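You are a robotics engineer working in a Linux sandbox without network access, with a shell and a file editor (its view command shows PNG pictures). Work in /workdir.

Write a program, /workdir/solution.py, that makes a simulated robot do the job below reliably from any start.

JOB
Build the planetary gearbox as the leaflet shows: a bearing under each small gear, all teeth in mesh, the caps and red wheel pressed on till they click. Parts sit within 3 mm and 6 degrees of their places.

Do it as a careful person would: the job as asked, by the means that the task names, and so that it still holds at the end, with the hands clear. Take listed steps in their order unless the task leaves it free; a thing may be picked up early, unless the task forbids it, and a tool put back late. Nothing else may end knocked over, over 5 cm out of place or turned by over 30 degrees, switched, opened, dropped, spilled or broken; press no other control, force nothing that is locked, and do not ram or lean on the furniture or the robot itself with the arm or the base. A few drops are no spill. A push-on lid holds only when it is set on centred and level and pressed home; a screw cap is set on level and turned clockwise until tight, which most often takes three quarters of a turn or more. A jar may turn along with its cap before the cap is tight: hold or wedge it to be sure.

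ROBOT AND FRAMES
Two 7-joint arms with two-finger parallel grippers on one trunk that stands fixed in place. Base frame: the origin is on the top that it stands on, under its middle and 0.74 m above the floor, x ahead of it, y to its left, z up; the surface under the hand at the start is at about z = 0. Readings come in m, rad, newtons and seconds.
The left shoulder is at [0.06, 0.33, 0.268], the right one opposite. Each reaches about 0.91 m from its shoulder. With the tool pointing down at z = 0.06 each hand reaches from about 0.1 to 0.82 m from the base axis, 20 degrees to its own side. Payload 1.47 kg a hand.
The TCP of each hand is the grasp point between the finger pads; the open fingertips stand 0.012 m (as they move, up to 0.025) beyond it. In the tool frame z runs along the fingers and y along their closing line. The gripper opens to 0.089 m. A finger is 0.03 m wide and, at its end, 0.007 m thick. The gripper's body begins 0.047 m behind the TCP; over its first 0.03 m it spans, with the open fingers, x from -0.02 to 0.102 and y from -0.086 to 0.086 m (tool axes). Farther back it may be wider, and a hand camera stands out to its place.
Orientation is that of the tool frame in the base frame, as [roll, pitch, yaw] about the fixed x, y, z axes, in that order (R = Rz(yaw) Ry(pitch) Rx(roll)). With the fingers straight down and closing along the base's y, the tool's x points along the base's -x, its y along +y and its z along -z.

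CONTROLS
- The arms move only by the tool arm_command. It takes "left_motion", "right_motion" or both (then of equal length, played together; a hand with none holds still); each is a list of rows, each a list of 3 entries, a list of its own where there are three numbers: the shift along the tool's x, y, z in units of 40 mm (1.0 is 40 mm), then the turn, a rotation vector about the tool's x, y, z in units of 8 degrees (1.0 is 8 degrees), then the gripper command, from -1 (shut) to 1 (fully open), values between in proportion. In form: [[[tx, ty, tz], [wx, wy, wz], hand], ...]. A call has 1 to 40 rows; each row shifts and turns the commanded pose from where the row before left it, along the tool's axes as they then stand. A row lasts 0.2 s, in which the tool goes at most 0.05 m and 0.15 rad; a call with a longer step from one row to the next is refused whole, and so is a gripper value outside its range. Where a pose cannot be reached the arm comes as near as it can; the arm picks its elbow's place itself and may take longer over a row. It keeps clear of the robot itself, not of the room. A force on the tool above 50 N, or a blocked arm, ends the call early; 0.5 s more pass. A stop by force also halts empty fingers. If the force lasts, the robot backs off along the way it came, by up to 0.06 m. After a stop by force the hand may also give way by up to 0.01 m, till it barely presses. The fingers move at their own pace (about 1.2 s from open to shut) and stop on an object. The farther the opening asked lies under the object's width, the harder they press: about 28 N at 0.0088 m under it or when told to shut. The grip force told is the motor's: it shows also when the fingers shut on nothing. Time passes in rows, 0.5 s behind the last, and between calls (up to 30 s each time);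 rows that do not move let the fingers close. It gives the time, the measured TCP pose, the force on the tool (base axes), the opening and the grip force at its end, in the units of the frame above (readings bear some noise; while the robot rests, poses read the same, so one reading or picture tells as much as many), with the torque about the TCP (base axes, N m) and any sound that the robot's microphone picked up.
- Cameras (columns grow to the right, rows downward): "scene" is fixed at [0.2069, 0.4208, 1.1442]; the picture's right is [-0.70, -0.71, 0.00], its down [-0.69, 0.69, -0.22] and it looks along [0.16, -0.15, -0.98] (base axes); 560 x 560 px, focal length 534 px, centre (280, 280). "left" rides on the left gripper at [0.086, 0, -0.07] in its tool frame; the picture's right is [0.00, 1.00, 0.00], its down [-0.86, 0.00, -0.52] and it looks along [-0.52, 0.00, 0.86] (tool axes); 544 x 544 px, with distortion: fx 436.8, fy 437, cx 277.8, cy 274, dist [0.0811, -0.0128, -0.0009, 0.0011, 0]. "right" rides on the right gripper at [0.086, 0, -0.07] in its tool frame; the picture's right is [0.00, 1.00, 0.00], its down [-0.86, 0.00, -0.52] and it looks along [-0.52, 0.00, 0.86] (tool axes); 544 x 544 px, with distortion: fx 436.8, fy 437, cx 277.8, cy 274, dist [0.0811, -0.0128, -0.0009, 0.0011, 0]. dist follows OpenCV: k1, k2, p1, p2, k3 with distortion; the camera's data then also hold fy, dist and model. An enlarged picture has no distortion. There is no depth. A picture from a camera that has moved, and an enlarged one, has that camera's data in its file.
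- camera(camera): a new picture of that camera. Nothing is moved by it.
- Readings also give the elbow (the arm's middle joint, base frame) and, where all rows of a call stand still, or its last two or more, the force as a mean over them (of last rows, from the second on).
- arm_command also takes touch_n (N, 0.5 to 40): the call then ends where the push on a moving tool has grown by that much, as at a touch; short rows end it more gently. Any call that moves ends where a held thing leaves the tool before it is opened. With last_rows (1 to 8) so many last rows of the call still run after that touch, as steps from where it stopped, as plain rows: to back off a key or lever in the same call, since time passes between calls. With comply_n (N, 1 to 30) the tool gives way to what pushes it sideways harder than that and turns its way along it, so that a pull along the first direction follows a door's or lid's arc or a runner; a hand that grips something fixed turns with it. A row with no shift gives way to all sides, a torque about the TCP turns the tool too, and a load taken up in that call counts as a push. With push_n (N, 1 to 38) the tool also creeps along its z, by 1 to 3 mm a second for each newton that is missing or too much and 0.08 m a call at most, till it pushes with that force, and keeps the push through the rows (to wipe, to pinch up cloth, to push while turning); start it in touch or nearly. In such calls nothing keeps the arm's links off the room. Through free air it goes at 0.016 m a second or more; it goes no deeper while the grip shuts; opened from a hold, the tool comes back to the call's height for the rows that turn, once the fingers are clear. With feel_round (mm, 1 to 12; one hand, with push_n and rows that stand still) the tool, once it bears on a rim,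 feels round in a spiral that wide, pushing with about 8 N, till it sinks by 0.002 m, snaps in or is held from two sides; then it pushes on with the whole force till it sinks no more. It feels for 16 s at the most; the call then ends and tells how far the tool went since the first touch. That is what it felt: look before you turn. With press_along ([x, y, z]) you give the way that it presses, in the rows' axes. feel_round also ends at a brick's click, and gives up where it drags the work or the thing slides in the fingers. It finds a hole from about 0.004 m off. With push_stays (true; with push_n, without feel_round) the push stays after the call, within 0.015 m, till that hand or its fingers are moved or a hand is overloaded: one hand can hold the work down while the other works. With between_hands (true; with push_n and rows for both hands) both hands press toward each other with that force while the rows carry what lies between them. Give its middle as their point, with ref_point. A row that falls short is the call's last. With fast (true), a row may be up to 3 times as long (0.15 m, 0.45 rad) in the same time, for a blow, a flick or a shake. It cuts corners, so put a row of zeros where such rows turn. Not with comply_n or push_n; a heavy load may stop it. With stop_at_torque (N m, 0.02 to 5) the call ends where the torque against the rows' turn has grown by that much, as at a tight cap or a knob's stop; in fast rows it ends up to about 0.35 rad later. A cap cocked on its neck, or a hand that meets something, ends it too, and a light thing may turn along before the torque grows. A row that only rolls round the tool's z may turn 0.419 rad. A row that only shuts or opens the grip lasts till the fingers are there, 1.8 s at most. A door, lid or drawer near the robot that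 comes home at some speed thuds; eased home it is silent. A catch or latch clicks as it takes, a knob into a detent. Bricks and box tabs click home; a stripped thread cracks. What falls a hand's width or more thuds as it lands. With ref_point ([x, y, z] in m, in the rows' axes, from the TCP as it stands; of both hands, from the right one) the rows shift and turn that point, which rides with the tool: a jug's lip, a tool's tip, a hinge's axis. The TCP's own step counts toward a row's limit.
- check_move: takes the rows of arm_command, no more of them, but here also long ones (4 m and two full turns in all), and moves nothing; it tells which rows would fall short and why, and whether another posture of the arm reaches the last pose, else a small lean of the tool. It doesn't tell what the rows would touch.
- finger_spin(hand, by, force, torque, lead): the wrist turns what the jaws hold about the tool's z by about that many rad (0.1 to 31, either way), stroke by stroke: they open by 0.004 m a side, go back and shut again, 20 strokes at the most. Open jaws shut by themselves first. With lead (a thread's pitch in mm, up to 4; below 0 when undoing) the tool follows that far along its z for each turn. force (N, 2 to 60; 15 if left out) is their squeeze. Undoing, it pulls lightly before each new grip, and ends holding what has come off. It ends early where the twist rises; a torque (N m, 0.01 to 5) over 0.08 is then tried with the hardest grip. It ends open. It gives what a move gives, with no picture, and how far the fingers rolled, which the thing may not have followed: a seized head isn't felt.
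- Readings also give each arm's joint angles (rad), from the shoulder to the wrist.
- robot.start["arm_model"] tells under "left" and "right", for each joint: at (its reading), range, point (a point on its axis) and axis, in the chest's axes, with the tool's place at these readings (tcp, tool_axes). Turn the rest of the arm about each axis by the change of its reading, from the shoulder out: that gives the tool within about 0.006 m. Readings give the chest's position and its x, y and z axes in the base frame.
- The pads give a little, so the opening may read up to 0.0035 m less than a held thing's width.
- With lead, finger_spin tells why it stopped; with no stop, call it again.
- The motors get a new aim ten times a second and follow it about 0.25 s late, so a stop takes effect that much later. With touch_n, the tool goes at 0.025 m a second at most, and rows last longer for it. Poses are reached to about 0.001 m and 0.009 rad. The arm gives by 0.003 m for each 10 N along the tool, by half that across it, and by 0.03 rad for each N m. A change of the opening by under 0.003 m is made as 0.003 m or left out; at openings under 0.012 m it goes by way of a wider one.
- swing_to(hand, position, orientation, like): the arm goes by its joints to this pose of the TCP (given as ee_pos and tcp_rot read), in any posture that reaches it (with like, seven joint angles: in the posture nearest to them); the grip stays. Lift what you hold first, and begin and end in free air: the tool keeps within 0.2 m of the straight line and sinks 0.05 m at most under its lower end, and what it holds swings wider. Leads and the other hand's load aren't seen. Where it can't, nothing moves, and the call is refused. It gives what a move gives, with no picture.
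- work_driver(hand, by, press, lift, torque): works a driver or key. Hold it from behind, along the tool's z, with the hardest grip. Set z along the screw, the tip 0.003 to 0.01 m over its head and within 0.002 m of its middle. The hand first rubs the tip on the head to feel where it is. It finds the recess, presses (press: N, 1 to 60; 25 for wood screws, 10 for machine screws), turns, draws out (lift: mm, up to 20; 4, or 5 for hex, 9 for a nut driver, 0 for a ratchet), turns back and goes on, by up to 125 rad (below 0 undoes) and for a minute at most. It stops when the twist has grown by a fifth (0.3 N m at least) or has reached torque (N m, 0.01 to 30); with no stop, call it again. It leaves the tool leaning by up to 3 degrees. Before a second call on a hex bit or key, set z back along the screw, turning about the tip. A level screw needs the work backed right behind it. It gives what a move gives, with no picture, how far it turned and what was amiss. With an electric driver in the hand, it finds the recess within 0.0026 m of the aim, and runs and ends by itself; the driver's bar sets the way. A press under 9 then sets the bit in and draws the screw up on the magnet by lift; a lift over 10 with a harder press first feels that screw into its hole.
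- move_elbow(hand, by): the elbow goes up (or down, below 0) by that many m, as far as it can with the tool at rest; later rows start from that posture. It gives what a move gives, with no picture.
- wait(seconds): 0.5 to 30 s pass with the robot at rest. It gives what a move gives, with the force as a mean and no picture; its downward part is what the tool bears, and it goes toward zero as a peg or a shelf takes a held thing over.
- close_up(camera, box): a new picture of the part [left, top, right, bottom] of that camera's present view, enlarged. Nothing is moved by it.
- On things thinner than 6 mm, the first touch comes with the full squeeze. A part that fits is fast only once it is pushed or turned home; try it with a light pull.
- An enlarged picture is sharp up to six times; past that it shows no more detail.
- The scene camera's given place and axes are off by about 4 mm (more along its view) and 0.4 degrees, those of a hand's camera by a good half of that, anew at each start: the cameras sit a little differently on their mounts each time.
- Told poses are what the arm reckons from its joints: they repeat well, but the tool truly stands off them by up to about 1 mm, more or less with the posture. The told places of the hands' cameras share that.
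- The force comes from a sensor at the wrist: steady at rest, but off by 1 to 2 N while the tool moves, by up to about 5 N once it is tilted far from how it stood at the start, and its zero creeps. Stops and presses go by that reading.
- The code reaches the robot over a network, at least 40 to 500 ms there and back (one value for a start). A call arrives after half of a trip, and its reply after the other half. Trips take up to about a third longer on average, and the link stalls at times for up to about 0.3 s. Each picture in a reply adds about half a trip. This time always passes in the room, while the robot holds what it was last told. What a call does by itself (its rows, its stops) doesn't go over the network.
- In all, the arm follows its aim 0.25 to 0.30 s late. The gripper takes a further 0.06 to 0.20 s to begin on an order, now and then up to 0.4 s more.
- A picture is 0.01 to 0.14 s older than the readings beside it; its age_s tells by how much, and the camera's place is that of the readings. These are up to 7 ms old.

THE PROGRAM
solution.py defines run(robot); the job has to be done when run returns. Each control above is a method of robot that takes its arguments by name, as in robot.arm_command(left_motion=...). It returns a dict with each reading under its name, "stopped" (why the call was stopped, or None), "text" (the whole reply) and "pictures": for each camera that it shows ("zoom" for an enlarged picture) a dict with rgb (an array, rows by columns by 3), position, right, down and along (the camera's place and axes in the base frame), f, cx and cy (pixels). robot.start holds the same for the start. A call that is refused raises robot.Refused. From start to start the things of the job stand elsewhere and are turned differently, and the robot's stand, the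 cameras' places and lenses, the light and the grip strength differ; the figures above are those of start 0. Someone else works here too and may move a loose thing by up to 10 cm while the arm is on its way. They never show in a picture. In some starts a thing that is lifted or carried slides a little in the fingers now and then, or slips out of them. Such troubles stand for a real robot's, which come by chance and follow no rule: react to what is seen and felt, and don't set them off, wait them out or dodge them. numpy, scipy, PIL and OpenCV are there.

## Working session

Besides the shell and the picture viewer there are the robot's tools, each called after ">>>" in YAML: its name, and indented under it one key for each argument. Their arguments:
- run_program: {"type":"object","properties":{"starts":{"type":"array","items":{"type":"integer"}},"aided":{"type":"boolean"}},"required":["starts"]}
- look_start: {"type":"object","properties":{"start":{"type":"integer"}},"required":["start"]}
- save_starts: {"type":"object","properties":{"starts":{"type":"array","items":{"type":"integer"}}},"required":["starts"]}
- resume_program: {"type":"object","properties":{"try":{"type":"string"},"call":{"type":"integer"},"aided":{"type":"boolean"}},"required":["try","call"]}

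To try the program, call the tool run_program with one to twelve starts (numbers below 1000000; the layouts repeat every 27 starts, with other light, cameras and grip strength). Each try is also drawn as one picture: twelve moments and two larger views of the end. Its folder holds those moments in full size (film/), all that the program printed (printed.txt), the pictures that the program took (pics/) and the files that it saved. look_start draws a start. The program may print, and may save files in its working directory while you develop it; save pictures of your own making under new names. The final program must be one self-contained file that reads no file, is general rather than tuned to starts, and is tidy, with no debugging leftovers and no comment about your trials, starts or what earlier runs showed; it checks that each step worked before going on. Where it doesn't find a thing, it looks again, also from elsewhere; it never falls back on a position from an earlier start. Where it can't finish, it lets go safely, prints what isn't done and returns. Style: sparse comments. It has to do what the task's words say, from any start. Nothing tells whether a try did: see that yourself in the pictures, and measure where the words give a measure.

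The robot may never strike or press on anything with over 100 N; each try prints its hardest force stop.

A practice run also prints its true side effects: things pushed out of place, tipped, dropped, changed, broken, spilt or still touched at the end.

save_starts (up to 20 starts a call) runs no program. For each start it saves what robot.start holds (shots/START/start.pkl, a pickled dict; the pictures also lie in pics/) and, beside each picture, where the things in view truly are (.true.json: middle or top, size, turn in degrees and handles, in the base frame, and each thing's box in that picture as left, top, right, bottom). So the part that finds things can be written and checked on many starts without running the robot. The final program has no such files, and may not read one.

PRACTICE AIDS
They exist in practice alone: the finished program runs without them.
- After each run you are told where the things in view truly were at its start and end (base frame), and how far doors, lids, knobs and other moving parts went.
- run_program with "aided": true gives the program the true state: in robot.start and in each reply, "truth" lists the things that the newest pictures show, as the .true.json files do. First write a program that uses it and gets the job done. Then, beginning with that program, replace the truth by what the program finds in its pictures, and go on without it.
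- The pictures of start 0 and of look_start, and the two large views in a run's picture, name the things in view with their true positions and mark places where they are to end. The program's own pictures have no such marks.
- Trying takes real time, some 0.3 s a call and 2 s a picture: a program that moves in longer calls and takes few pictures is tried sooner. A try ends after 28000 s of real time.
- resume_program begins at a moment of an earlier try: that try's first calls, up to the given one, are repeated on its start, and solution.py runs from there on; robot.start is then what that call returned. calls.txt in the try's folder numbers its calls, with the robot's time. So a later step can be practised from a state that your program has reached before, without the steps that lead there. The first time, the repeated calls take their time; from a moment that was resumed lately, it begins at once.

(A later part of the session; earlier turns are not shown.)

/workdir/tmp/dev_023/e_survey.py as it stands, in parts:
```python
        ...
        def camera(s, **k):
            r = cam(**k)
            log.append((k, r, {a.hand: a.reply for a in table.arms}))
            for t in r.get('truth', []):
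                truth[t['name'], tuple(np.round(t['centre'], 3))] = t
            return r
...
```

>>> run_program:
  starts: [218,221,223,226,228,230,231,233,235,237,239,242]

```text
start 218: the program ran to its end; ended at 1019 s after 490 calls; force stops 0; side effects: none; picture: runs/023_start218/film.png
truly, at the start (base frame, m): gearbox base middle [0.204, 0.034, 0.03], turned 6.0 degrees; ball bearing middle [0.41, 0.234, 0.016], turned -74.0 degrees; ball bearing middle [0.42, 0.196, 0.016], turned -74.0 degrees; ball bearing middle [0.431, 0.157, 0.016], turned -74.0 degrees; ball bearing middle [0.442, 0.119, 0.016], turned -74.0 degrees; sun gear middle [0.475, 0.293, 0.025], turned 94.0 degrees; planet gear middle [0.147, 0.265, 0.013], turned -53.0 degrees; planet gear middle [0.142, 0.177, 0.013], turned 162.0 degrees; ring gear middle [0.275, 0.229, 0.008], turned -88.0 degrees; spacer middle [0.261, -0.346, 0.015], turned -168.0 degrees; spacer middle [0.425, -0.146, 0.015], turned -47.0 degrees; spacer middle [0.347, -0.334, 0.015], turned -76.0 degrees; cover frame middle [0.278, -0.15, 0.014], turned -93.0 degrees; locking cap middle [0.224, -0.305, 0.008], turned -179.0 degrees; locking cap middle [0.418, -0.238, 0.008], turned 32.0 degrees; locking cap middle [0.536, -0.364, 0.008], turned 118.0 degrees
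truly, at the end (base frame, m): gearbox base middle [0.205, 0.034, 0.03], turned 5.0 degrees; sun gear middle [0.206, 0.033, 0.039], turned 5.0 degrees; planet gear middle [0.176, 0.013, 0.027], turned -40.0 degrees; planet gear middle [0.238, 0.018, 0.027], turned -39.0 degrees; planet gear middle [0.202, 0.069, 0.027], turned -160.0 degrees; ring gear middle [0.205, 0.033, 0.02], turned -45.0 degrees; spacer middle [0.271, -0.021, 0.027], turned 69.0 degrees; spacer middle [0.26, 0.099, 0.027], turned -43.0 degrees; spacer middle [0.14, 0.088, 0.027], turned 93.0 degrees; spacer middle [0.151, -0.031, 0.027], turned -25.0 degrees; cover frame middle [0.206, 0.033, 0.045], turned -85.0 degrees; locking cap middle [0.151, -0.031, 0.058], turned -179.0 degrees; locking cap middle [0.259, 0.099, 0.058], turned 128.0 degrees; locking cap middle [0.14, 0.088, 0.058], turned -98.0 degrees; locking cap middle [0.27, -0.02, 0.058], turned 47.0 degrees; drive wheel middle [0.206, 0.033, 0.061], turned 167.0 degrees
The gearbox is built.

start 221: the program ran to its end; ended at 897 s after 474 calls; force stops 0; side effects: none; picture: runs/023_start221/film.png
truly, at the start (base frame, m): gearbox base middle [0.159, 0.106, 0.03], turned -98.0 degrees; ball bearing middle [0.38, 0.263, 0.016], turned -76.0 degrees; ball bearing middle [0.39, 0.224, 0.016], turned -76.0 degrees; ball bearing middle [0.4, 0.186, 0.016], turned -76.0 degrees; ball bearing middle [0.41, 0.147, 0.016], turned -76.0 degrees; sun gear middle [0.167, 0.517, 0.025], turned 166.0 degrees; planet gear middle [0.225, 0.427, 0.013], turned -8.0 degrees; planet gear middle [0.371, 0.361, 0.013], turned -56.0 degrees; ring gear middle [0.249, 0.286, 0.008], turned -168.0 degrees; spacer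 middle [0.36, -0.318, 0.015], turned 72.0 degrees; spacer middle [0.338, -0.237, 0.015], turned 102.0 degrees; spacer middle [0.373, -0.401, 0.015], turned 17.0 degrees; spacer middle [0.496, -0.262, 0.015], turned 61.0 degrees; cover frame middle [0.146, -0.129, 0.009], turned 77.0 degrees; locking cap middle [0.178, -0.303, 0.008], turned -74.0 degrees; locking cap middle [0.497, -0.191, 0.008], turned 97.0 degrees
truly, at the end (base frame, m): gearbox base middle [0.159, 0.106, 0.03], turned -98.0 degrees; sun gear middle [0.159, 0.106, 0.039], turned 53.0 degrees; planet gear middle [0.137, 0.077, 0.027], turned -144.0 degrees; planet gear middle [0.146, 0.139, 0.027], turned 97.0 degrees; planet gear middle [0.195, 0.101, 0.027], turned -84.0 degrees; ring gear middle [0.159, 0.105, 0.02], turned -168.0 degrees; spacer middle [0.211, 0.038, 0.027], turned -146.0 degrees; spacer middle [0.091, 0.054, 0.027], turned 75.0 degrees; spacer middle [0.108, 0.173, 0.027], turned -6.0 degrees; cover frame middle [0.159, 0.106, 0.045], turned -8.0 degrees; locking cap middle [0.091, 0.054, 0.058], turned -21.0 degrees; locking cap middle [0.108, 0.173, 0.058], turned -165.0 degrees; locking cap middle [0.21, 0.038, 0.058], turned 165.0 degrees; locking cap middle [0.227, 0.157, 0.058], turned 162.0 degrees; drive wheel middle [0.159, 0.106, 0.061], turned 161.0 degrees; cover rest middle [0.28, -0.09, 0.005], turned -90.0 degrees
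The gearbox is built.

start 223: the program ran to its end; ended at 1062 s after 476 calls; force stops 0; side effects: none; picture: runs/023_start223/film.png
truly, at the start (base frame, m): gearbox base middle [0.347, 0.204, 0.03], turned -120.0 degrees; ball bearing middle [0.578, 0.256, 0.016], turned -134.0 degrees; ball bearing middle [0.55, 0.228, 0.016], turned -134.0 degrees; ball bearing middle [0.522, 0.199, 0.016], turned -134.0 degrees; ball bearing middle [0.494, 0.171, 0.016], turned -134.0 degrees; sun gear middle [0.627, 0.339, 0.025], turned -141.0 degrees; planet gear middle [0.694, 0.417, 0.013], turned 28.0 degrees; planet gear middle [0.556, 0.58, 0.013], turned 165.0 degrees; planet gear middle [0.748, 0.294, 0.013], turned -67.0 degrees; ring gear middle [0.431, 0.402, 0.008], turned 20.0 degrees; spacer middle [-0.025, 0.167, 0.015], turned -17.0 degrees; spacer middle [0.073, 0.066, 0.015], turned -78.0 degrees; spacer middle [0.206, -0.139, 0.015], turned -71.0 degrees; spacer middle [0.349, -0.149, 0.015], turned -123.0 degrees; cover frame middle [0.24, 0.057, 0.014], turned -135.0 degrees; locking cap middle [0.105, 0.018, 0.008], turned 165.0 degrees
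truly, at the end (base frame, m): gearbox base middle [0.347, 0.204, 0.03], turned -120.0 degrees; sun gear middle [0.348, 0.204, 0.039], turned 180.0 degrees; planet gear middle [0.379, 0.186, 0.027], turned -16.0 degrees; planet gear middle [0.316, 0.186, 0.027], turned 165.0 degrees; planet gear middle [0.347, 0.24, 0.027], turned -164.0 degrees; ring gear middle [0.348, 0.204, 0.02], turned -50.0 degrees; spacer middle [0.265, 0.182, 0.027], turned 72.0 degrees; spacer middle [0.325, 0.286, 0.027], turned -52.0 degrees; spacer middle [0.37, 0.122, 0.027], turned -25.0 degrees; spacer middle [0.429, 0.227, 0.027], turned 175.0 degrees; cover frame middle [0.348, 0.205, 0.045], turned -120.0 degrees; locking cap middle [0.325, 0.286, 0.058], turned -13.0 degrees; locking cap middle [0.429, 0.226, 0.058], turned 6.0 degrees; locking cap middle [0.265, 0.182, 0.058], turned -93.0 degrees; locking cap middle [0.369, 0.122, 0.058], turned -23.0 degrees; drive wheel middle [0.348, 0.204, 0.061], turned 161.0 degrees
The gearbox is built.

start 226: the program ran to its end; ended at 820 s after 441 calls; force stops 0; side effects: none; picture: runs/023_start226/film.png
truly, at the start (base frame, m): gearbox base middle [0.239, 0.15, 0.03], turned -87.0 degrees; ball bearing middle [0.432, 0.367, 0.016], turned -99.0 degrees; ball bearing middle [0.425, 0.328, 0.016], turned -99.0 degrees; ball bearing middle [0.419, 0.288, 0.016], turned -99.0 degrees; ball bearing middle [0.413, 0.249, 0.016], turned -99.0 degrees; sun gear middle [0.416, 0.623, 0.025], turned -95.0 degrees; planet gear middle [0.107, 0.419, 0.013], turned -101.0 degrees; planet gear middle [0.461, 0.484, 0.013], turned -30.0 degrees; planet gear middle [0.093, 0.551, 0.013], turned 50.0 degrees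; ring gear middle [0.276, 0.363, 0.008], turned 164.0 degrees; spacer middle [0.438, 0.115, 0.015], turned -143.0 degrees; spacer middle [0.225, -0.083, 0.015], turned -76.0 degrees; spacer middle [0.332, -0.269, 0.015], turned -40.0 degrees; spacer middle [0.201, -0.285, 0.015], turned -75.0 degrees; cover frame middle [0.358, -0.054, 0.014], turned -103.0 degrees; locking cap middle [0.532, -0.228, 0.008], turned -26.0 degrees
truly, at the end (base frame, m): gearbox base middle [0.239, 0.152, 0.03], turned -87.0 degrees; ball bearing middle [0.223, 0.12, 0.018], turned 172.0 degrees; sun gear middle [0.24, 0.152, 0.039], turned -177.0 degrees; planet gear middle [0.223, 0.12, 0.027], turned 108.0 degrees; planet gear middle [0.276, 0.154, 0.027], turned -43.0 degrees; planet gear middle [0.22, 0.182, 0.027], turned -72.0 degrees; ring gear middle [0.239, 0.152, 0.02], turned 143.0 degrees; spacer middle [0.302, 0.095, 0.027], turned -51.0 degrees; spacer middle [0.296, 0.215, 0.027], turned -88.0 degrees; spacer middle [0.177, 0.209, 0.027], turned -98.0 degrees; spacer middle [0.183, 0.089, 0.027], turned -25.0 degrees; cover frame middle [0.24, 0.152, 0.045], turned -177.0 degrees; locking cap middle [0.182, 0.089, 0.058], turned 7.0 degrees; locking cap middle [0.296, 0.214, 0.058], turned -97.0 degrees; locking cap middle [0.177, 0.209, 0.058], turned -19.0 degrees; locking cap middle [0.302, 0.095, 0.058], turned -73.0 degrees
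The gearbox is built.

start 228: the program ran to its end; ended at 858 s after 444 calls; force stops 0; side effects: none; picture: runs/023_start228/film.png
truly, at the start (base frame, m): gearbox base middle [0.322, 0.178, 0.03], turned -135.0 degrees; ball bearing middle [0.536, 0.199, 0.016], turned -143.0 degrees; ball bearing middle [0.504, 0.175, 0.016], turned -143.0 degrees; ball bearing middle [0.472, 0.151, 0.016], turned -143.0 degrees; ball bearing middle [0.44, 0.127, 0.016], turned -143.0 degrees; sun gear middle [0.577, 0.416, 0.025], turned 89.0 degrees; planet gear middle [0.486, 0.522, 0.013], turned 162.0 degrees; planet gear middle [0.239, 0.301, 0.013], turned -1.0 degrees; planet gear middle [0.557, 0.286, 0.013], turned -45.0 degrees; ring gear middle [0.413, 0.374, 0.008], turned -163.0 degrees; spacer middle [0.12, 0.211, 0.015], turned 27.0 degrees; spacer middle [0.359, 0.016, 0.015], turned -13.0 degrees; spacer middle [0.117, -0.062, 0.015], turned -71.0 degrees; spacer middle [-0.059, 0.093, 0.015], turned 31.0 degrees; cover frame middle [0.145, 0.093, 0.013], turned 49.0 degrees; locking cap middle [0.191, -0.153, 0.008], turned -53.0 degrees
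truly, at the end (base frame, m): gearbox base middle [0.322, 0.179, 0.03], turned -135.0 degrees; sun gear middle [0.322, 0.179, 0.039], turned 45.0 degrees; planet gear middle [0.288, 0.17, 0.027], turned 120.0 degrees; planet gear middle [0.332, 0.214, 0.027], turned 29.0 degrees; planet gear middle [0.348, 0.153, 0.027], turned -90.0 degrees; ring gear middle [0.323, 0.179, 0.02], turned -176.0 degrees; spacer middle [0.238, 0.18, 0.027], turned 15.0 degrees; spacer middle [0.322, 0.094, 0.027], turned -60.0 degrees; spacer middle [0.323, 0.264, 0.027], turned -87.0 degrees; spacer middle [0.407, 0.178, 0.027], turned -106.0 degrees; cover frame middle [0.323, 0.179, 0.045], turned 45.0 degrees; locking cap middle [0.323, 0.264, 0.058], turned -38.0 degrees; locking cap middle [0.237, 0.179, 0.058], turned -8.0 degrees; locking cap middle [0.407, 0.178, 0.058], turned 165.0 degrees; locking cap middle [0.322, 0.094, 0.058], turned 9.0 degrees; drive wheel middle [0.322, 0.179, 0.061], turned 116.0 degrees
The gearbox is built.

start 230: the program ran to its end; ended at 876 s after 418 calls; force stops 0; side effects: none; picture: runs/023_start230/film.png
truly, at the start (base frame, m): gearbox base middle [0.371, 0.177, 0.03], turned -139.0 degrees; ball bearing middle [0.641, 0.337, 0.016], turned -147.0 degrees; ball bearing middle [0.608, 0.315, 0.016], turned -147.0 degrees; ball bearing middle [0.574, 0.293, 0.016], turned -147.0 degrees; ball bearing middle [0.541, 0.271, 0.016], turned -147.0 degrees; sun gear middle [0.518, 0.138, 0.025], turned 26.0 degrees; planet gear middle [0.554, 0.386, 0.013], turned 7.0 degrees; planet gear middle [0.232, 0.316, 0.013], turned -171.0 degrees; planet gear middle [0.678, 0.513, 0.013], turned 74.0 degrees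; ring gear middle [0.452, 0.486, 0.008], turned 89.0 degrees; spacer middle [0.202, 0.266, 0.015], turned 77.0 degrees; spacer middle [0.24, -0.122, 0.015], turned -42.0 degrees; spacer middle [0.181, -0.192, 0.015], turned -92.0 degrees; spacer middle [0.336, -0.115, 0.015], turned 117.0 degrees; cover frame middle [0.238, 0.044, 0.014], turned -144.0 degrees; locking cap middle [0.187, -0.071, 0.008], turned -38.0 degrees
truly, at the end (base frame, m): gearbox base middle [0.371, 0.178, 0.03], turned -139.0 degrees; sun gear middle [0.372, 0.178, 0.039], turned 41.0 degrees; planet gear middle [0.395, 0.151, 0.027], turned -63.0 degrees; planet gear middle [0.336, 0.171, 0.027], turned 86.0 degrees; planet gear middle [0.383, 0.212, 0.027], turned 117.0 degrees; ring gear middle [0.372, 0.178, 0.02], turned 51.0 degrees; spacer middle [0.287, 0.184, 0.027], turned 72.0 degrees; spacer middle [0.377, 0.262, 0.027], turned -117.0 degrees; spacer middle [0.366, 0.094, 0.027], turned 152.0 degrees; cover frame middle [0.372, 0.178, 0.045], turned -49.0 degrees; locking cap middle [0.377, 0.263, 0.058], turned -30.0 degrees; locking cap middle [0.287, 0.184, 0.058], turned 1.0 degrees; locking cap middle [0.456, 0.172, 0.058], turned 90.0 degrees; locking cap middle [0.366, 0.093, 0.058], turned 162.0 degrees; drive wheel middle [0.372, 0.178, 0.061], turned -28.0 degrees; cover rest middle [0.238, 0.044, 0.005], turned -144.0 degrees
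The gearbox is built.

start 231: the program ran to its end; ended at 856 s after 452 calls; force stops 0; side effects: none; picture: runs/023_start231/film.png
truly, at the start (base frame, m): gearbox base middle [0.357, -0.23, 0.03], turned 37.0 degrees; ball bearing middle [0.304, 0.088, 0.016], turned -29.0 degrees; ball bearing middle [0.339, 0.069, 0.016], turned -29.0 degrees; ball bearing middle [0.374, 0.05, 0.016], turned -29.0 degrees; ball bearing middle [0.409, 0.03, 0.016], turned -29.0 degrees; sun gear middle [0.105, -0.012, 0.025], turned 39.0 degrees; planet gear middle [0.197, 0.132, 0.013], turned -106.0 degrees; planet gear middle [0.285, -0.034, 0.013], turned 60.0 degrees; planet gear middle [0.166, 0.063, 0.013], turned 38.0 degrees; ring gear middle [0.207, -0.125, 0.008], turned -44.0 degrees; spacer middle [0.512, -0.545, 0.015], turned -136.0 degrees; spacer middle [0.646, -0.479, 0.015], turned 85.0 degrees; spacer middle [0.762, -0.255, 0.015], turned 73.0 degrees; spacer middle [0.51, -0.178, 0.015], turned 123.0 degrees; cover frame middle [0.528, -0.322, 0.011], turned -49.0 degrees; locking cap middle [0.597, -0.405, 0.008], turned -47.0 degrees
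truly, at the end (base frame, m): gearbox base middle [0.357, -0.231, 0.03], turned 37.0 degrees; ball bearing middle [0.393, -0.226, 0.018], turned -7.0 degrees; ball bearing middle [0.336, -0.202, 0.018], turned -51.0 degrees; sun gear middle [0.358, -0.231, 0.039], turned -23.0 degrees; planet gear middle [0.344, -0.264, 0.027], turned 172.0 degrees; planet gear middle [0.336, -0.202, 0.027], turned 53.0 degrees; planet gear middle [0.393, -0.226, 0.027], turned 54.0 degrees; ring gear middle [0.357, -0.23, 0.02], turned -42.0 degrees; spacer middle [0.274, -0.219, 0.027], turned -117.0 degrees; spacer middle [0.346, -0.315, 0.027], turned 3.0 degrees; spacer middle [0.369, -0.147, 0.027], turned 69.0 degrees; cover frame middle [0.358, -0.231, 0.045], turned -53.0 degrees; locking cap middle [0.273, -0.219, 0.058], turned -25.0 degrees; locking cap middle [0.369, -0.147, 0.058], turned 119.0 degrees; locking cap middle [0.441, -0.242, 0.058], turned 164.0 degrees; locking cap middle [0.346, -0.315, 0.058], turned 124.0 degrees
The gearbox is built.

start 233: the program ran to its end; ended at 1045 s after 478 calls; force stops 0; side effects: none; picture: runs/023_start233/film.png
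truly, at the start (base frame, m): gearbox base middle [0.215, 0.043, 0.03], turned -6.0 degrees; ball bearing middle [0.387, 0.333, 0.016], turned -90.0 degrees; ball bearing middle [0.387, 0.293, 0.016], turned -90.0 degrees; ball bearing middle [0.388, 0.253, 0.016], turned -90.0 degrees; ball bearing middle [0.388, 0.213, 0.016], turned -90.0 degrees; sun gear middle [0.476, 0.418, 0.025], turned -55.0 degrees; planet gear middle [0.216, 0.418, 0.013], turned -108.0 degrees; planet gear middle [0.247, 0.537, 0.013], turned -170.0 degrees; planet gear middle [0.32, 0.418, 0.013], turned -170.0 degrees; ring gear middle [0.212, 0.233, 0.008], turned -73.0 degrees; spacer middle [0.308, -0.3, 0.015], turned -26.0 degrees; spacer middle [0.063, -0.058, 0.015], turned -71.0 degrees; spacer middle [0.193, -0.074, 0.015], turned -157.0 degrees; cover frame middle [0.314, -0.15, 0.014], turned -74.0 degrees; locking cap middle [0.146, -0.183, 0.008], turned 46.0 degrees; locking cap middle [0.181, -0.137, 0.008], turned 150.0 degrees
truly, at the end (base frame, m): gearbox base middle [0.215, 0.042, 0.03], turned -6.0 degrees; sun gear middle [0.216, 0.042, 0.039], turned -126.0 degrees; planet gear middle [0.244, 0.021, 0.027], turned 128.0 degrees; planet gear middle [0.183, 0.027, 0.027], turned 158.0 degrees; planet gear middle [0.219, 0.078, 0.027], turned 70.0 degrees; ring gear middle [0.215, 0.042, 0.02], turned -136.0 degrees; spacer middle [0.282, 0.096, 0.027], turned -178.0 degrees; spacer middle [0.15, -0.01, 0.027], turned -57.0 degrees; cover frame middle [0.216, 0.042, 0.045], turned -96.0 degrees; locking cap middle [0.162, 0.109, 0.058], turned 40.0 degrees; locking cap middle [0.282, 0.096, 0.058], turned -111.0 degrees; locking cap middle [0.149, -0.011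, 0.058], turned -58.0 degrees; locking cap middle [0.269, -0.024, 0.058], turned 10.0 degrees; drive wheel middle [0.216, 0.042, 0.061], turned -18.0 degrees; cover rest middle [0.314, -0.15, 0.005], turned -74.0 degrees
The gearbox is built.

start 235: the program ran to its end; ended at 843 s after 428 calls; force stops 0; side effects: none; picture: runs/023_start235/film.png
truly, at the start (base frame, m): gearbox base middle [0.287, 0.061, 0.03], turned 0.0 degrees; ball bearing middle [0.395, 0.3, 0.016], turned -90.0 degrees; ball bearing middle [0.395, 0.26, 0.016], turned -90.0 degrees; ball bearing middle [0.395, 0.22, 0.016], turned -90.0 degrees; ball bearing middle [0.395, 0.18, 0.016], turned -90.0 degrees; sun gear middle [0.527, 0.407, 0.025], turned -71.0 degrees; planet gear middle [0.333, 0.402, 0.013], turned 99.0 degrees; planet gear middle [0.406, 0.394, 0.013], turned -4.0 degrees; planet gear middle [0.258, 0.419, 0.013], turned 34.0 degrees; ring gear middle [0.217, 0.264, 0.008], turned -83.0 degrees; spacer middle [0.195, -0.36, 0.015], turned -137.0 degrees; spacer middle [0.111, -0.087, 0.015], turned -164.0 degrees; spacer middle [0.429, -0.283, 0.015], turned 147.0 degrees; spacer middle [0.429, -0.018, 0.015], turned -53.0 degrees; cover frame middle [0.307, -0.142, 0.012], turned -21.0 degrees; locking cap middle [0.472, -0.268, 0.008], turned -87.0 degrees
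truly, at the end (base frame, m): gearbox base middle [0.288, 0.062, 0.03], turned 0.0 degrees; sun gear middle [0.288, 0.061, 0.039], turned -90.0 degrees; planet gear middle [0.288, 0.097, 0.027], turned -15.0 degrees; planet gear middle [0.257, 0.043, 0.027], turned 15.0 degrees; planet gear middle [0.319, 0.044, 0.027], turned -45.0 degrees; ring gear middle [0.288, 0.061, 0.02], turned 140.0 degrees; spacer middle [0.349, 0.002, 0.027], turned -15.0 degrees; spacer middle [0.228, 0.002, 0.027], turned -106.0 degrees; spacer middle [0.348, 0.122, 0.027], turned -166.0 degrees; spacer middle [0.228, 0.121, 0.027], turned 36.0 degrees; cover frame middle [0.288, 0.061, 0.045], turned -90.0 degrees; locking cap middle [0.228, 0.001, 0.058], turned -42.0 degrees; locking cap middle [0.348, 0.122, 0.058], turned -82.0 degrees; locking cap middle [0.228, 0.121, 0.058], turned -68.0 degrees; locking cap middle [0.348, 0.002, 0.058], turned 44.0 degrees; drive wheel middle [0.288, 0.061, 0.061], turned -26.0 degrees
The gearbox is built.

start 237: the program ran to its end; ended at 755 s after 404 calls; force stops 0; side effects: none; picture: runs/023_start237/film.png
truly, at the start (base frame, m): gearbox base middle [0.378, 0.188, 0.03], turned -135.0 degrees; ball bearing middle [0.633, 0.322, 0.016], turned -118.0 degrees; ball bearing middle [0.614, 0.287, 0.016], turned -118.0 degrees; ball bearing middle [0.596, 0.252, 0.016], turned -118.0 degrees; ball bearing middle [0.577, 0.216, 0.016], turned -118.0 degrees; sun gear middle [0.484, 0.109, 0.025], turned 77.0 degrees; planet gear middle [0.772, 0.447, 0.013], turned 122.0 degrees; planet gear middle [0.423, 0.356, 0.013], turned 117.0 degrees; planet gear middle [0.58, 0.573, 0.013], turned 54.0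 degrees; ring gear middle [0.56, 0.415, 0.008], turned 54.0 degrees; spacer middle [0.41, 0.047, 0.015], turned 80.0 degrees; spacer middle [0.217, -0.105, 0.015], turned -65.0 degrees; spacer middle [0.38, -0.004, 0.015], turned -105.0 degrees; spacer middle [0.326, -0.23, 0.015], turned -90.0 degrees; cover frame middle [0.255, 0.03, 0.014], turned -141.0 degrees; locking cap middle [0.146, -0.054, 0.008], turned 46.0 degrees
truly, at the end (base frame, m): gearbox base middle [0.379, 0.19, 0.03], turned -135.0 degrees; sun gear middle [0.379, 0.19, 0.039], turned 75.0 degrees; planet gear middle [0.345, 0.18, 0.027], turned 152.0 degrees; planet gear middle [0.405, 0.164, 0.027], turned 59.0 degrees; planet gear middle [0.389, 0.224, 0.027], turned 90.0 degrees; ring gear middle [0.379, 0.188, 0.02], turned -34.0 degrees; spacer middle [0.464, 0.191, 0.027], turned 34.0 degrees; spacer middle [0.38, 0.105, 0.027], turned 115.0 degrees; spacer middle [0.295, 0.189, 0.027], turned -163.0 degrees; cover frame middle [0.38, 0.19, 0.045], turned -45.0 degrees; locking cap middle [0.379, 0.274, 0.058], turned 107.0 degrees; locking cap middle [0.294, 0.189, 0.058], turned -6.0 degrees; locking cap middle [0.38, 0.105, 0.058], turned 29.0 degrees; locking cap middle [0.464, 0.19, 0.058], turned 89.0 degrees; drive wheel middle [0.379, 0.19, 0.061], turned 109.0 degrees; leaflet middle [0.585, -0.067, 0.133], turned -136.0 degrees
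The gearbox is built.

start 239: the program ran to its end; ended at 1087 s after 542 calls; force stops 0; side effects: none; picture: runs/023_start239/film.png
truly, at the start (base frame, m): gearbox base middle [0.382, 0.099, 0.03], turned 11.0 degrees; ball bearing middle [0.522, -0.151, 0.016], turned 141.0 degrees; ball bearing middle [0.491, -0.126, 0.016], turned 141.0 degrees; ball bearing middle [0.459, -0.101, 0.016], turned 141.0 degrees; ball bearing middle [0.428, -0.076, 0.016], turned 141.0 degrees; sun gear middle [0.598, -0.097, 0.025], turned -152.0 degrees; planet gear middle [0.596, 0.284, 0.013], turned -36.0 degrees; planet gear middle [0.739, 0.095, 0.013], turned -124.0 degrees; planet gear middle [0.707, -0.074, 0.013], turned -80.0 degrees; ring gear middle [0.561, 0.065, 0.008], turned 99.0 degrees; spacer middle [0.067, -0.137, 0.015], turned 11.0 degrees; spacer middle [0.064, 0.228, 0.015], turned -49.0 degrees; spacer middle [0.054, -0.206, 0.015], turned 103.0 degrees; spacer middle [-0.038, 0.092, 0.015], turned 38.0 degrees; cover frame middle [0.197, 0.013, 0.014], turned -177.0 degrees; locking cap middle [0.186, -0.097, 0.008], turned -149.0 degrees
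truly, at the end (base frame, m): gearbox base middle [0.384, 0.099, 0.03], turned 11.0 degrees; sun gear middle [0.384, 0.099, 0.039], turned -140.0 degrees; planet gear middle [0.378, 0.134, 0.027], turned -124.0 degrees; planet gear middle [0.418, 0.087, 0.027], turned -124.0 degrees; planet gear middle [0.357, 0.075, 0.027], turned -64.0 degrees; ring gear middle [0.384, 0.098, 0.02], turned 141.0 degrees; spacer middle [0.432, 0.168, 0.027], turned 25.0 degrees; spacer middle [0.454, 0.051, 0.027], turned -100.0 degrees; spacer middle [0.314, 0.146, 0.027], turned 53.0 degrees; spacer middle [0.336, 0.029, 0.027], turned -104.0 degrees; cover frame middle [0.385, 0.098, 0.045], turned -79.0 degrees; locking cap middle [0.314, 0.147, 0.058], turned -109.0 degrees; locking cap middle [0.454, 0.051, 0.058], turned 95.0 degrees; locking cap middle [0.432, 0.169, 0.058], turned 161.0 degrees; locking cap middle [0.336, 0.029, 0.058], turned 33.0 degrees; drive wheel middle [0.384, 0.099, 0.061], turned -128.0 degrees
The gearbox is built.

start 242: the program ran to its end; ended at 1359 s after 591 calls; force stops 1, the hardest at 50 N; side effects: none; picture: runs/023_start242/film.png
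truly, at the start (base frame, m): gearbox base middle [0.304, 0.203, 0.03], turned -128.0 degrees; ball bearing middle [0.576, 0.323, 0.016], turned -126.0 degrees; ball bearing middle [0.552, 0.291, 0.016], turned -126.0 degrees; ball bearing middle [0.529, 0.258, 0.016], turned -126.0 degrees; ball bearing middle [0.506, 0.226, 0.016], turned -126.0 degrees; sun gear middle [0.504, 0.616, 0.025], turned -155.0 degrees; planet gear middle [0.276, 0.486, 0.013], turned 95.0 degrees; planet gear middle [0.643, 0.28, 0.013], turned -127.0 degrees; planet gear middle [0.65, 0.379, 0.013], turned -158.0 degrees; ring gear middle [0.393, 0.357, 0.008], turned -130.0 degrees; spacer middle [0.112, 0.211, 0.015], turned -124.0 degrees; spacer middle [-0.082, 0.103, 0.015], turned -22.0 degrees; spacer middle [0.394, 0.126, 0.015], turned -115.0 degrees; cover frame middle [0.17, 0.057, 0.014], turned -135.0 degrees; locking cap middle [0.182, 0.301, 0.008], turned -103.0 degrees; locking cap middle [0.167, -0.097, 0.008], turned 158.0 degrees
truly, at the end (base frame, m): gearbox base middle [0.305, 0.202, 0.03], turned -128.0 degrees; sun gear middle [0.305, 0.202, 0.039], turned 135.0 degrees; planet gear middle [0.333, 0.18, 0.027], turned 14.0 degrees; planet gear middle [0.272, 0.189, 0.027], turned -76.0 degrees; planet gear middle [0.31, 0.237, 0.027], turned 104.0 degrees; ring gear middle [0.306, 0.202, 0.02], turned -96.0 degrees; spacer middle [0.295, 0.287, 0.027], turned 116.0 degrees; spacer middle [0.39, 0.212, 0.027], turned 14.0 degrees; spacer middle [0.315, 0.118, 0.027], turned -152.0 degrees; spacer middle [0.221, 0.193, 0.027], turned 144.0 degrees; cover frame middle [0.305, 0.202, 0.045], turned -38.0 degrees; locking cap middle [0.295, 0.287, 0.058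], turned 82.0 degrees; locking cap middle [0.389, 0.212, 0.058], turned -135.0 degrees; locking cap middle [0.221, 0.193, 0.058], turned -73.0 degrees; locking cap middle [0.315, 0.118, 0.058], turned -162.0 degrees; drive wheel middle [0.305, 0.202, 0.061], turned 100.0 degrees
The gearbox is built.
```

```bash
cd /workdir; python tmp/an.py 023 2>&1 | tail -40; grep -E "TROUBLE|BUG|STOP|LOST|REFUSED" runs/023_*/log.txt | cut -c1-220
```

```text
again          pla -0.45 -0.21 0.50 | spa -0.25 -0.11 0.03 | cap 1.47 1.47 1.47 | sun 0.25 0.25 0.25 | bea -0.21 -0.21 -0.21
base q         bea 0.74 0.86 0.93 | sun 0.79 0.87 0.93 | pla 0.69 0.83 0.94 | rin 0.70 0.81 0.88 | spa 0.73 0.81 0.92 | cov 0.73 0.80 0.83 | cap 0.72 0.82 0.89 | whe 0.71 0.80 0.83
base tilt      bea 0.04 0.26 0.71 | sun 0.06 0.21 0.52 | pla 0.08 0.34 0.90 | rin 0.06 0.35 0.61 | spa 0.05 0.40 1.33 | cov 0.29 0.55 1.40 | cap 0.03 0.74 1.61 | whe 0.08 0.35 1.04
base xy        bea 0.02 0.32 2.25 | sun 0.16 0.33 1.24 | pla 0.01 0.39 1.43 | rin 0.07 0.34 1.18 | spa 0.11 0.53 1.44 | cov 0.12 0.28 0.70 | cap 0.09 0.51 1.49 | whe 0.04 0.55 1.35
base z         bea -0.40 -0.01 0.25 | sun -0.30 -0.10 0.12 | pla -0.35 -0.04 0.21 | rin -0.36 -0.20 0.09 | spa -0.38 -0.03 0.49 | cov -0.41 -0.18 0.11 | cap -0.44 0.04 0.48 | whe -0.23 0.01 0.40
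hand q         bea 0.79 0.92 0.95 | sun 0.75 0.83 0.88 | pla 0.73 0.84 0.92 | rin 0.83 0.90 0.96 | spa 0.76 0.87 0.94 | cov 0.91 0.94 0.97 | cap 0.75 0.87 0.95 | whe 0.88 0.92 0.97
hand yaw       sun 0.04 0.23 4.16 | pla 0.01 0.23 5.11 | rin 0.00 0.12 0.45
lowered        bea -0.75 -0.01 10.79 | sun -0.28 0.07 5.45 | pla -1.81 0.05 5.50 | rin -0.34 -0.06 0.61 | spa -0.71 0.08 47.25 | cov -0.57 -0.13 1.32 | cap 0.18 0.79 8.87 | whe 0.78 1.44 1.79
meas q         bea 0.91 0.97 1.00 | sun 0.04 0.95 0.98 | pla 0.85 0.94 0.98 | rin 0.94 1.01 1.02 | spa 0.85 0.95 1.02 | cov 0.98 0.99 0.99 | cap 0.86 0.96 1.02 | whe 0.96 0.98 1.02
ray            bea -1.69 0.36 1.53 | sun -0.51 0.40 0.90 | pla -0.32 0.97 2.16 | rin -0.58 -0.30 0.54 | spa -1.24 0.35 1.47 | cov -0.77 -0.03 0.41 | cap -2.10 0.32 1.61 | whe -0.38 0.32 1.00
seated q       bea 0.84 0.92 0.96 | sun 0.85 0.91 0.92 | pla 0.79 0.91 0.95 | rin 0.94 0.97 0.98 | spa 0.72 0.89 0.96 | cov 0.95 0.97 0.98 | cap 0.81 0.92 0.96 | whe 0.89 0.93 0.95
seated xy      bea 0.10 0.40 0.82 | sun 0.15 0.49 1.15 | pla 0.14 0.46 1.06 | rin 0.19 0.40 1.26 | spa 0.18 0.48 1.96 | cov 0.05 0.38 0.69 | cap 0.07 0.40 1.15 | whe 0.26 0.58 0.70
seated yaw     sun 0.01 0.14 6.70 | pla 0.01 0.15 1.56 | rin 0.01 0.17 0.31
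seated z       bea -0.52 0.01 0.73 | sun -0.14 0.09 0.36 | pla -0.57 -0.02 0.59 | rin -0.23 0.29 0.69 | spa -0.42 0.04 0.89 | cov -0.59 -0.17 0.30 | cap 0.19 0.82 1.44 | whe 0.96 1.45 1.72
runs/023_start218/log.txt:[394 833s p105] STOP swing_to stopped (left hand): the held thing left the tool; the commanded pose is now the measured one
runs/023_start218/log.txt:[394 833s p105] TROUBLE the cap has slipped out
runs/023_start218/log.txt:[394 833s p105] LOST cap [241.80,-259.30,131.90]
runs/023_start221/log.txt:[305 568s p89] TROUBLE there is no room to take the cover
runs/023_start223/log.txt:[368 821s p106] REFUSED left [1.38,-0.65,0.01,2.80,0.01,1.00,-0.01] [2.06,-0.78,0.00,3.03,-0.52,1.17,2.25] [0.33,-0.33,0.01,2.04,0.00,1.43,2.40]
runs/023_start226/log.txt:[329 621s p96] TROUBLE the cap is not between the fingers
runs/023_start226/log.txt:[333 626s p97] TROUBLE the cap is no longer there
runs/023_start230/log.txt:[366 768s p110] TROUBLE there is no room to take the cap
runs/023_start231/log.txt:[121 233s p42] TROUBLE what looked like a sun is none
runs/023_start237/log.txt:[161 290s p53] STOP arm_command stopped in row 9 (left hand): the held thing left the tool; the commanded pose is now the measured one
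runs/023_start237/log.txt:[161 290s p53] TROUBLE the planet has slipped out
runs/023_start237/log.txt:[161 290s p53] LOST planet [775.30,447.70,120.80]
runs/023_start237/log.txt:[213 385s p71] TROUBLE the spacer does not go in
runs/023_start242/log.txt:[126 284s p40] STOP arm_command stopped in row 1 (left hand): the force on the tool passed its limit at 50 N (the readings are from after the stop); the commanded pose is now the measured one
runs/023_start242/log.txt:[205 450s p67] STOP arm_command stopped in row 8 (left hand): the held thing left the tool; the commanded pose is now the measured one
runs/023_start242/log.txt:[205 450s p67] TROUBLE the spacer has slipped out
runs/023_start242/log.txt:[205 450s p67] LOST spacer [394.50,126.60,91.80]
runs/023_start242/log.txt:[468 1082s p124] REFUSED left [1.25,0.23,0.11,2.10,0.49,1.11,-2.34] [1.34,-0.12,0.00,2.61,-0.93,0.55,1.78] [0.67,-0.33,0.02,2.04,0.01,1.43,1.19]
runs/023_start242/log.txt:[513 1190s p130] REFUSED left [2.43,-0.33,0.01,2.04,0.01,1.43,2.40] [2.37,0.65,0.00,1.60,-0.55,1.71,2.62] [0.36,-0.65,-0.01,2.80,-0.01,0.99,-1.19]
runs/023_start242/log.txt:[514 1192s p130] REFUSED left [2.35,0.16,0.07,1.82,-0.28,1.57,2.52] [2.37,0.65,0.00,1.60,-0.55,1.71,2.62] [0.36,-0.65,-0.01,2.80,-0.01,0.99,-1.19]
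runs/023_start242/log.txt:[515 1194s p130] REFUSED left [2.35,0.40,0.04,1.71,-0.41,1.64,2.58] [2.37,0.65,0.00,1.60,-0.55,1.71,2.62] [0.36,-0.65,-0.01,2.80,-0.01,0.99,-1.19]
runs/023_start242/log.txt:[515 1194s p130] REFUSED left [2.35,0.40,0.04,1.71,-0.41,1.64,2.58] [2.36,0.52,0.02,1.66,-0.48,1.67,2.60] [0.36,-0.65,-0.01,2.80,-0.01,0.99,-1.19]
runs/023_start242/log.txt:[516 1196s p130] REFUSED left [2.35,0.46,0.04,1.69,-0.45,1.65,2.59] [2.36,0.52,0.02,1.66,-0.48,1.67,2.60] [0.36,-0.65,-0.01,2.80,-0.01,0.99,-1.19]
runs/023_start242/log.txt:[528 1233s p130] REFUSED left [2.56,0.61,0.03,1.73,-0.59,1.74,2.47] [2.37,0.65,0.00,1.60,-0.55,1.71,2.62] [0.36,-0.65,-0.01,2.80,-0.01,0.99,-1.19]
runs/023_start242/log.txt:[529 1234s p130] REFUSED left [2.49,0.63,-0.02,1.67,-0.56,1.72,2.54] [2.37,0.65,0.00,1.60,-0.55,1.71,2.62] [0.36,-0.65,-0.01,2.80,-0.01,0.99,-1.19]
runs/023_start242/log.txt:[530 1236s p130] REFUSED left [2.43,0.64,-0.01,1.64,-0.56,1.72,2.58] [2.37,0.65,0.00,1.60,-0.55,1.71,2.62] [0.36,-0.65,-0.01,2.80,-0.01,0.99,-1.19]
runs/023_start242/log.txt:[530 1236s p130] TROUBLE the left arm would meet the robot
```

```bash
cd /workdir; grep -n -B14 -A10 "passed its limit" runs/023_start242/log.txt | cut -c1-200; sed -n 118,132p runs/023_start242/calls.txt | cut -c1-260; echo; grep -B8 -A12 "not between" runs/023_start226/log.txt | cut -c1-200; echo; grep -B10 -A14 "does not go in" runs/023_start237/log.txt | cut -c1-200; echo; grep -B6 -A8 "is none" runs/023_start231/log.txt | cut -c1-200
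```

```text
42-[102 235s p33] closed 22.00 [0.03,-0.48,-0.27] [0.20,-0.70,0.40]
43-[105 240s p34] base [-0.02,0.32,0.05] [0.08,-0.31,-0.04] z -0.10 q 0.87
44-[105 240s p34] in hand [-0.18,0.38,0.50] [0.03,-0.16,-0.00] ray 0.48 q 0.92
45-[107 244s p35] in hand [0.05,0.33,0.27] [0.04,-0.16,-0.00] ray 0.16 q 0.92
46-[108 249s p35] lowered 0.20 [0.81,0.12,-0.20] [0.23,0.17,-0.60]
47-[111 253s p36] seated [0.44,0.12,0.17] [0.07,0.09,0.00] q 0.94
48-[111 253s p36] ---- sun 0
49-[111 253s p36] plan left [504.02,615.35,25.00] False pitch 0.00 lean 0.00
50-[116 259s p38] measured sun [503.35,616.77,25.08] axis 52.97 lean 0.02 n 1 q 0.95
51-[119 269s p38] closed 22.70 [0.05,-0.27,1.07] [-0.10,-0.40,0.50]
52-[122 275s p39] base [0.14,-0.19,0.10] [0.03,0.20,0.02] z -0.00 q 0.90
53-[122 275s p39] in hand [-0.28,0.16,0.26] [0.00,-0.23,0.26] ray 0.38 q 0.84
54-[124 279s p40] in hand [-0.23,0.08,0.28] [0.13,0.04,0.49] ray 0.36 q 0.84
55-[125 283s p40] lowered -0.28 [0.18,0.22,0.28] [0.12,-0.19,-0.50]
56:[126 284s p40] STOP arm_command stopped in row 1 (left hand): the force on the tool passed its limit at 50 N (the readings are from after the stop); the commanded pose is now the measured one
57-[128 287s p41] seated [0.72,0.90,0.06] [0.01,-0.04,-6.70] q 0.92
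58-[129 287s p42] ---- planet 0
59-[129 287s p42] plan left [273.18,486.51,12.40] False pitch 0.00 lean 0.00
60-[133 293s p44] measured planet [275.58,486.36,12.46] axis -179.32 lean 0.01 n 1 q 0.94
61-[136 302s p44] closed 22.70 [-0.58,0.44,0.19] [-0.20,-0.20,0.30]
62-[140 309s p45] base [0.35,0.58,-0.18] [-0.11,-0.02,1.89] z -0.18 q 0.93
63-[140 309s p45] in hand [-0.81,-0.83,0.87] [0.16,-0.36,-4.10] ray 1.18 q 0.85
64-[142 313s p46] in hand [-0.68,-0.88,0.76] [0.06,-0.41,-4.10] ray 1.02 q 0.89
65-[143 318s p46] lowered 0.25 [0.27,-0.09,-0.24] [0.21,0.36,-0.60]
66-[146 322s p47] seated [0.31,0.42,-0.11] [0.05,-0.13,0.24] q 0.91
118 267.4 s arm_command
119 269.1 s arm_command
120 272.0 s arm_command
121 274.6 s swing_to
122 275.0 s camera
123 278.9 s arm_command
124 279.2 s close_up
125 283.3 s arm_command
126 284.4 s arm_command
127 286.9 s arm_command
128 287.2 s close_up
129 288.6 s camera
130 290.9 s arm_command
131 293.3 s swing_to
132 293.7 s camera

[315 586s p92] in hand [-0.33,-0.07,0.13] [-0.24,0.18,-0.05] ray 0.33 q 0.95
[317 591s p93] in hand [-0.32,-0.13,0.08] [-0.21,0.11,-0.05] ray 0.28 q 0.96
[318 597s p93] lowered 0.03 [0.13,-0.35,-0.03] [-0.14,0.69,-0.70]
[321 601s p94] seated [0.29,0.63,-0.10] [0.08,0.05,-0.14] q 0.97
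[321 601s p94] ---- cap 0
[321 601s p94] plan right [207.73,4.66,8.00] False pitch 0.00 lean 0.00
[325 613s p96] measured cap [208.00,5.12,8.44] axis -108.59 lean 0.20 n 1 q 0.97
[328 620s p96] closed 0.00 [-0.27,0.05,-0.74] [-0.20,-0.10,0.30]
[329 621s p96] TROUBLE the cap is not between the fingers
[330 624s p96] ---- cap 1
[330 624s p96] plan right [208.00,5.12,8.44] False pitch 0.20 lean 0.20
[333 626s p97] TROUBLE the cap is no longer there
[333 626s p97] ---- cap 2
[333 626s p97] plan right [238.23,-42.76,8.00] False pitch 0.00 lean 0.00
[337 628s p99] measured cap [238.50,-42.91,8.26] axis -114.01 lean 0.23 n 1 q 0.99
[340 635s p99] closed 18.00 [0.34,0.39,-0.66] [-0.20,0.00,0.20]
[343 640s p100] base [0.55,0.05,0.39] [0.49,-0.75,1.66] z 0.16 q 0.86
[343 640s p100] in hand [-0.28,0.19,0.52] [0.03,0.57,-0.00] ray 0.57 q 0.90
[345 643s p101] in hand [-0.06,0.15,0.32] [0.06,0.20,-0.00] ray 0.27 q 0.91
[346 647s p101] lowered 0.25 [0.16,-0.17,-0.26] [-0.18,0.09,-0.70]
[349 651s p102] seated [-0.38,0.22,0.79] [0.21,-0.04,-0.00] q 0.93

[196 354s p66] lowered -0.24 [1.08,-0.25,0.25] [-0.13,0.06,-0.30]
[199 358s p67] seated [1.13,0.56,0.02] [0.06,0.02,0.24] q 0.97
[199 358s p67] ---- spacer 0
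[199 358s p67] plan right [382.63,-6.24,14.50] False pitch 0.00 lean 0.00
[204 367s p69] measured spacer [379.97,-3.14,14.84] axis 150.78 lean 0.02 n 1 q 0.93
[207 374s p69] closed 15.70 [0.34,0.14,0.07] [0.30,0.00,0.70]
[210 380s p70] base [-0.87,-0.21,-0.04] [0.07,-0.16,1.67] z -0.16 q 0.85
[210 380s p70] in hand [-0.96,0.35,0.54] [0.54,-0.06,-0.00] ray 1.06 q 0.83
[212 382s p71] in hand [-0.89,0.39,0.36] [0.00,-0.14,0.00] ray 0.89 q 0.85
[213 385s p71] lowered 47.25 [-0.59,-0.86,-47.26] [0.10,-0.00,-0.70]
[213 385s p71] TROUBLE the spacer does not go in
[214 387s p71] ---- spacer 1
[217 390s p72] base [0.27,0.04,-0.03] [-0.18,-0.06,-0.05] z -0.19 q 0.84
[217 390s p72] in hand [-0.94,0.27,0.47] [0.20,1.90,0.00] ray 1.00 q 0.83
[219 392s p73] in hand [-0.85,0.34,0.36] [-0.21,1.83,0.01] ray 0.85 q 0.82
[221 403s p73] lowered -0.07 [-1.18,0.02,0.11] [0.47,0.20,-0.82]
[224 407s p74] seated [-1.61,-1.11,-0.11] [0.15,-0.01,0.00] q 0.85
[224 407s p74] ---- spacer 0
[224 407s p74] plan right [409.28,46.28,14.50] False pitch 0.00 lean 0.00
[228 412s p76] measured spacer [410.19,47.20,14.92] axis -84.13 lean 0.03 n 1 q 0.90
[231 419s p76] closed 15.70 [0.31,-0.39,-0.11] [-0.30,0.30,0.80]
[234 424s p77] base [-1.15,-0.87,-0.10] [0.14,0.05,1.47] z -0.29 q 0.84
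[234 424s p77] in hand [-0.58,0.61,0.26] [0.14,-0.33,0.00] ray 0.60 q 0.82
[236 426s p78] in hand [-0.63,0.55,0.37] [0.09,-0.28,-0.00] ray 0.71 q 0.83
[238 437s p78] lowered 0.39 [0.25,-0.26,-0.39] [-0.19,-0.20,-1.10]

[113 209s p39] lowered 10.79 [0.05,-0.19,-10.79] [0.08,0.18,0.20]
[114 212s p39]   again -0.21 [0.10,-0.09,0.21] [-2.80,-1.97,-5.19]
[117 216s p40] seated [-0.01,0.43,0.51] [0.00,0.01,0.00] q 0.95
[117 216s p40] ---- sun 0
[117 216s p40] plan left [103.06,-13.05,25.00] True pitch 15.00 lean 0.00
[121 233s p42] measured sun [103.06,-13.05,25.00] axis 0.00 lean 0.00 n 2 q 0.04
[121 233s p42] TROUBLE what looked like a sun is none
[121 233s p42] ---- sun 1
[126 241s p45] measured sun [105.15,-12.34,24.89] axis 67.51 lean 0.10 n 1 q 0.98
[126 241s p45] plan left [105.15,-12.34,24.89] True pitch 38.02 lean 0.10
[130 247s p47] measured sun [104.13,-11.86,25.16] axis 137.44 lean 0.08 n 1 q 0.96
[133 255s p47] closed 22.80 [0.32,-0.36,0.20] [0.20,0.20,0.70]
[136 260s p48] in hand [0.58,0.29,-0.17] [-0.43,-0.04,-0.50] ray -0.51 q 0.86
[138 267s p48] set down 0.06 drop 0.00 lean 0.00
[141 272s p48] ---- sun 2
```

View /workdir/runs/023_start242/film.png

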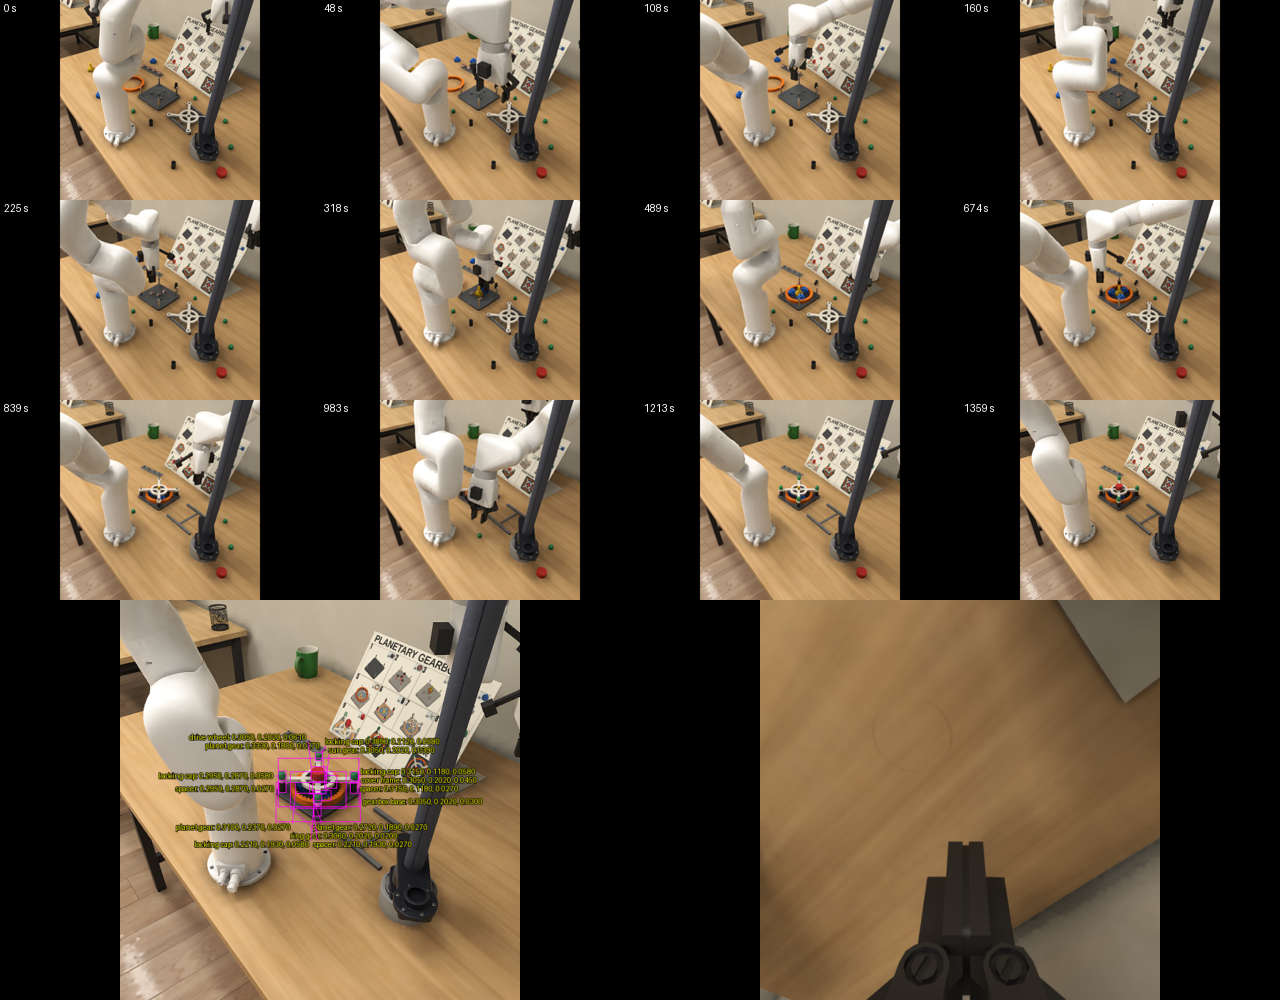

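```bash
cd /workdir; cat > solution.py <<'EOF'
import pickle
def run(robot):
    print(robot.start['text'][:900])
    r = robot.camera(camera='left')
    r = robot.wait(seconds=1)
    print(r['text'][:700])
    r = robot.arm_command(left_motion=[[[0,0,0],[0,0,0],2*.028/.089-1]])
    print(r['text'][:900])
    r = robot.camera(camera='left')
EOF
ls runs/023_start242 | grep -v pkl; grep -n "WIDE_OPEN =" dev/*.py
```

```text
calls.txt
film
film.png
log.txt
pics
printed.txt
solution.py
dev/p3_arms.py:5:WIDE_OPEN = .0889
```

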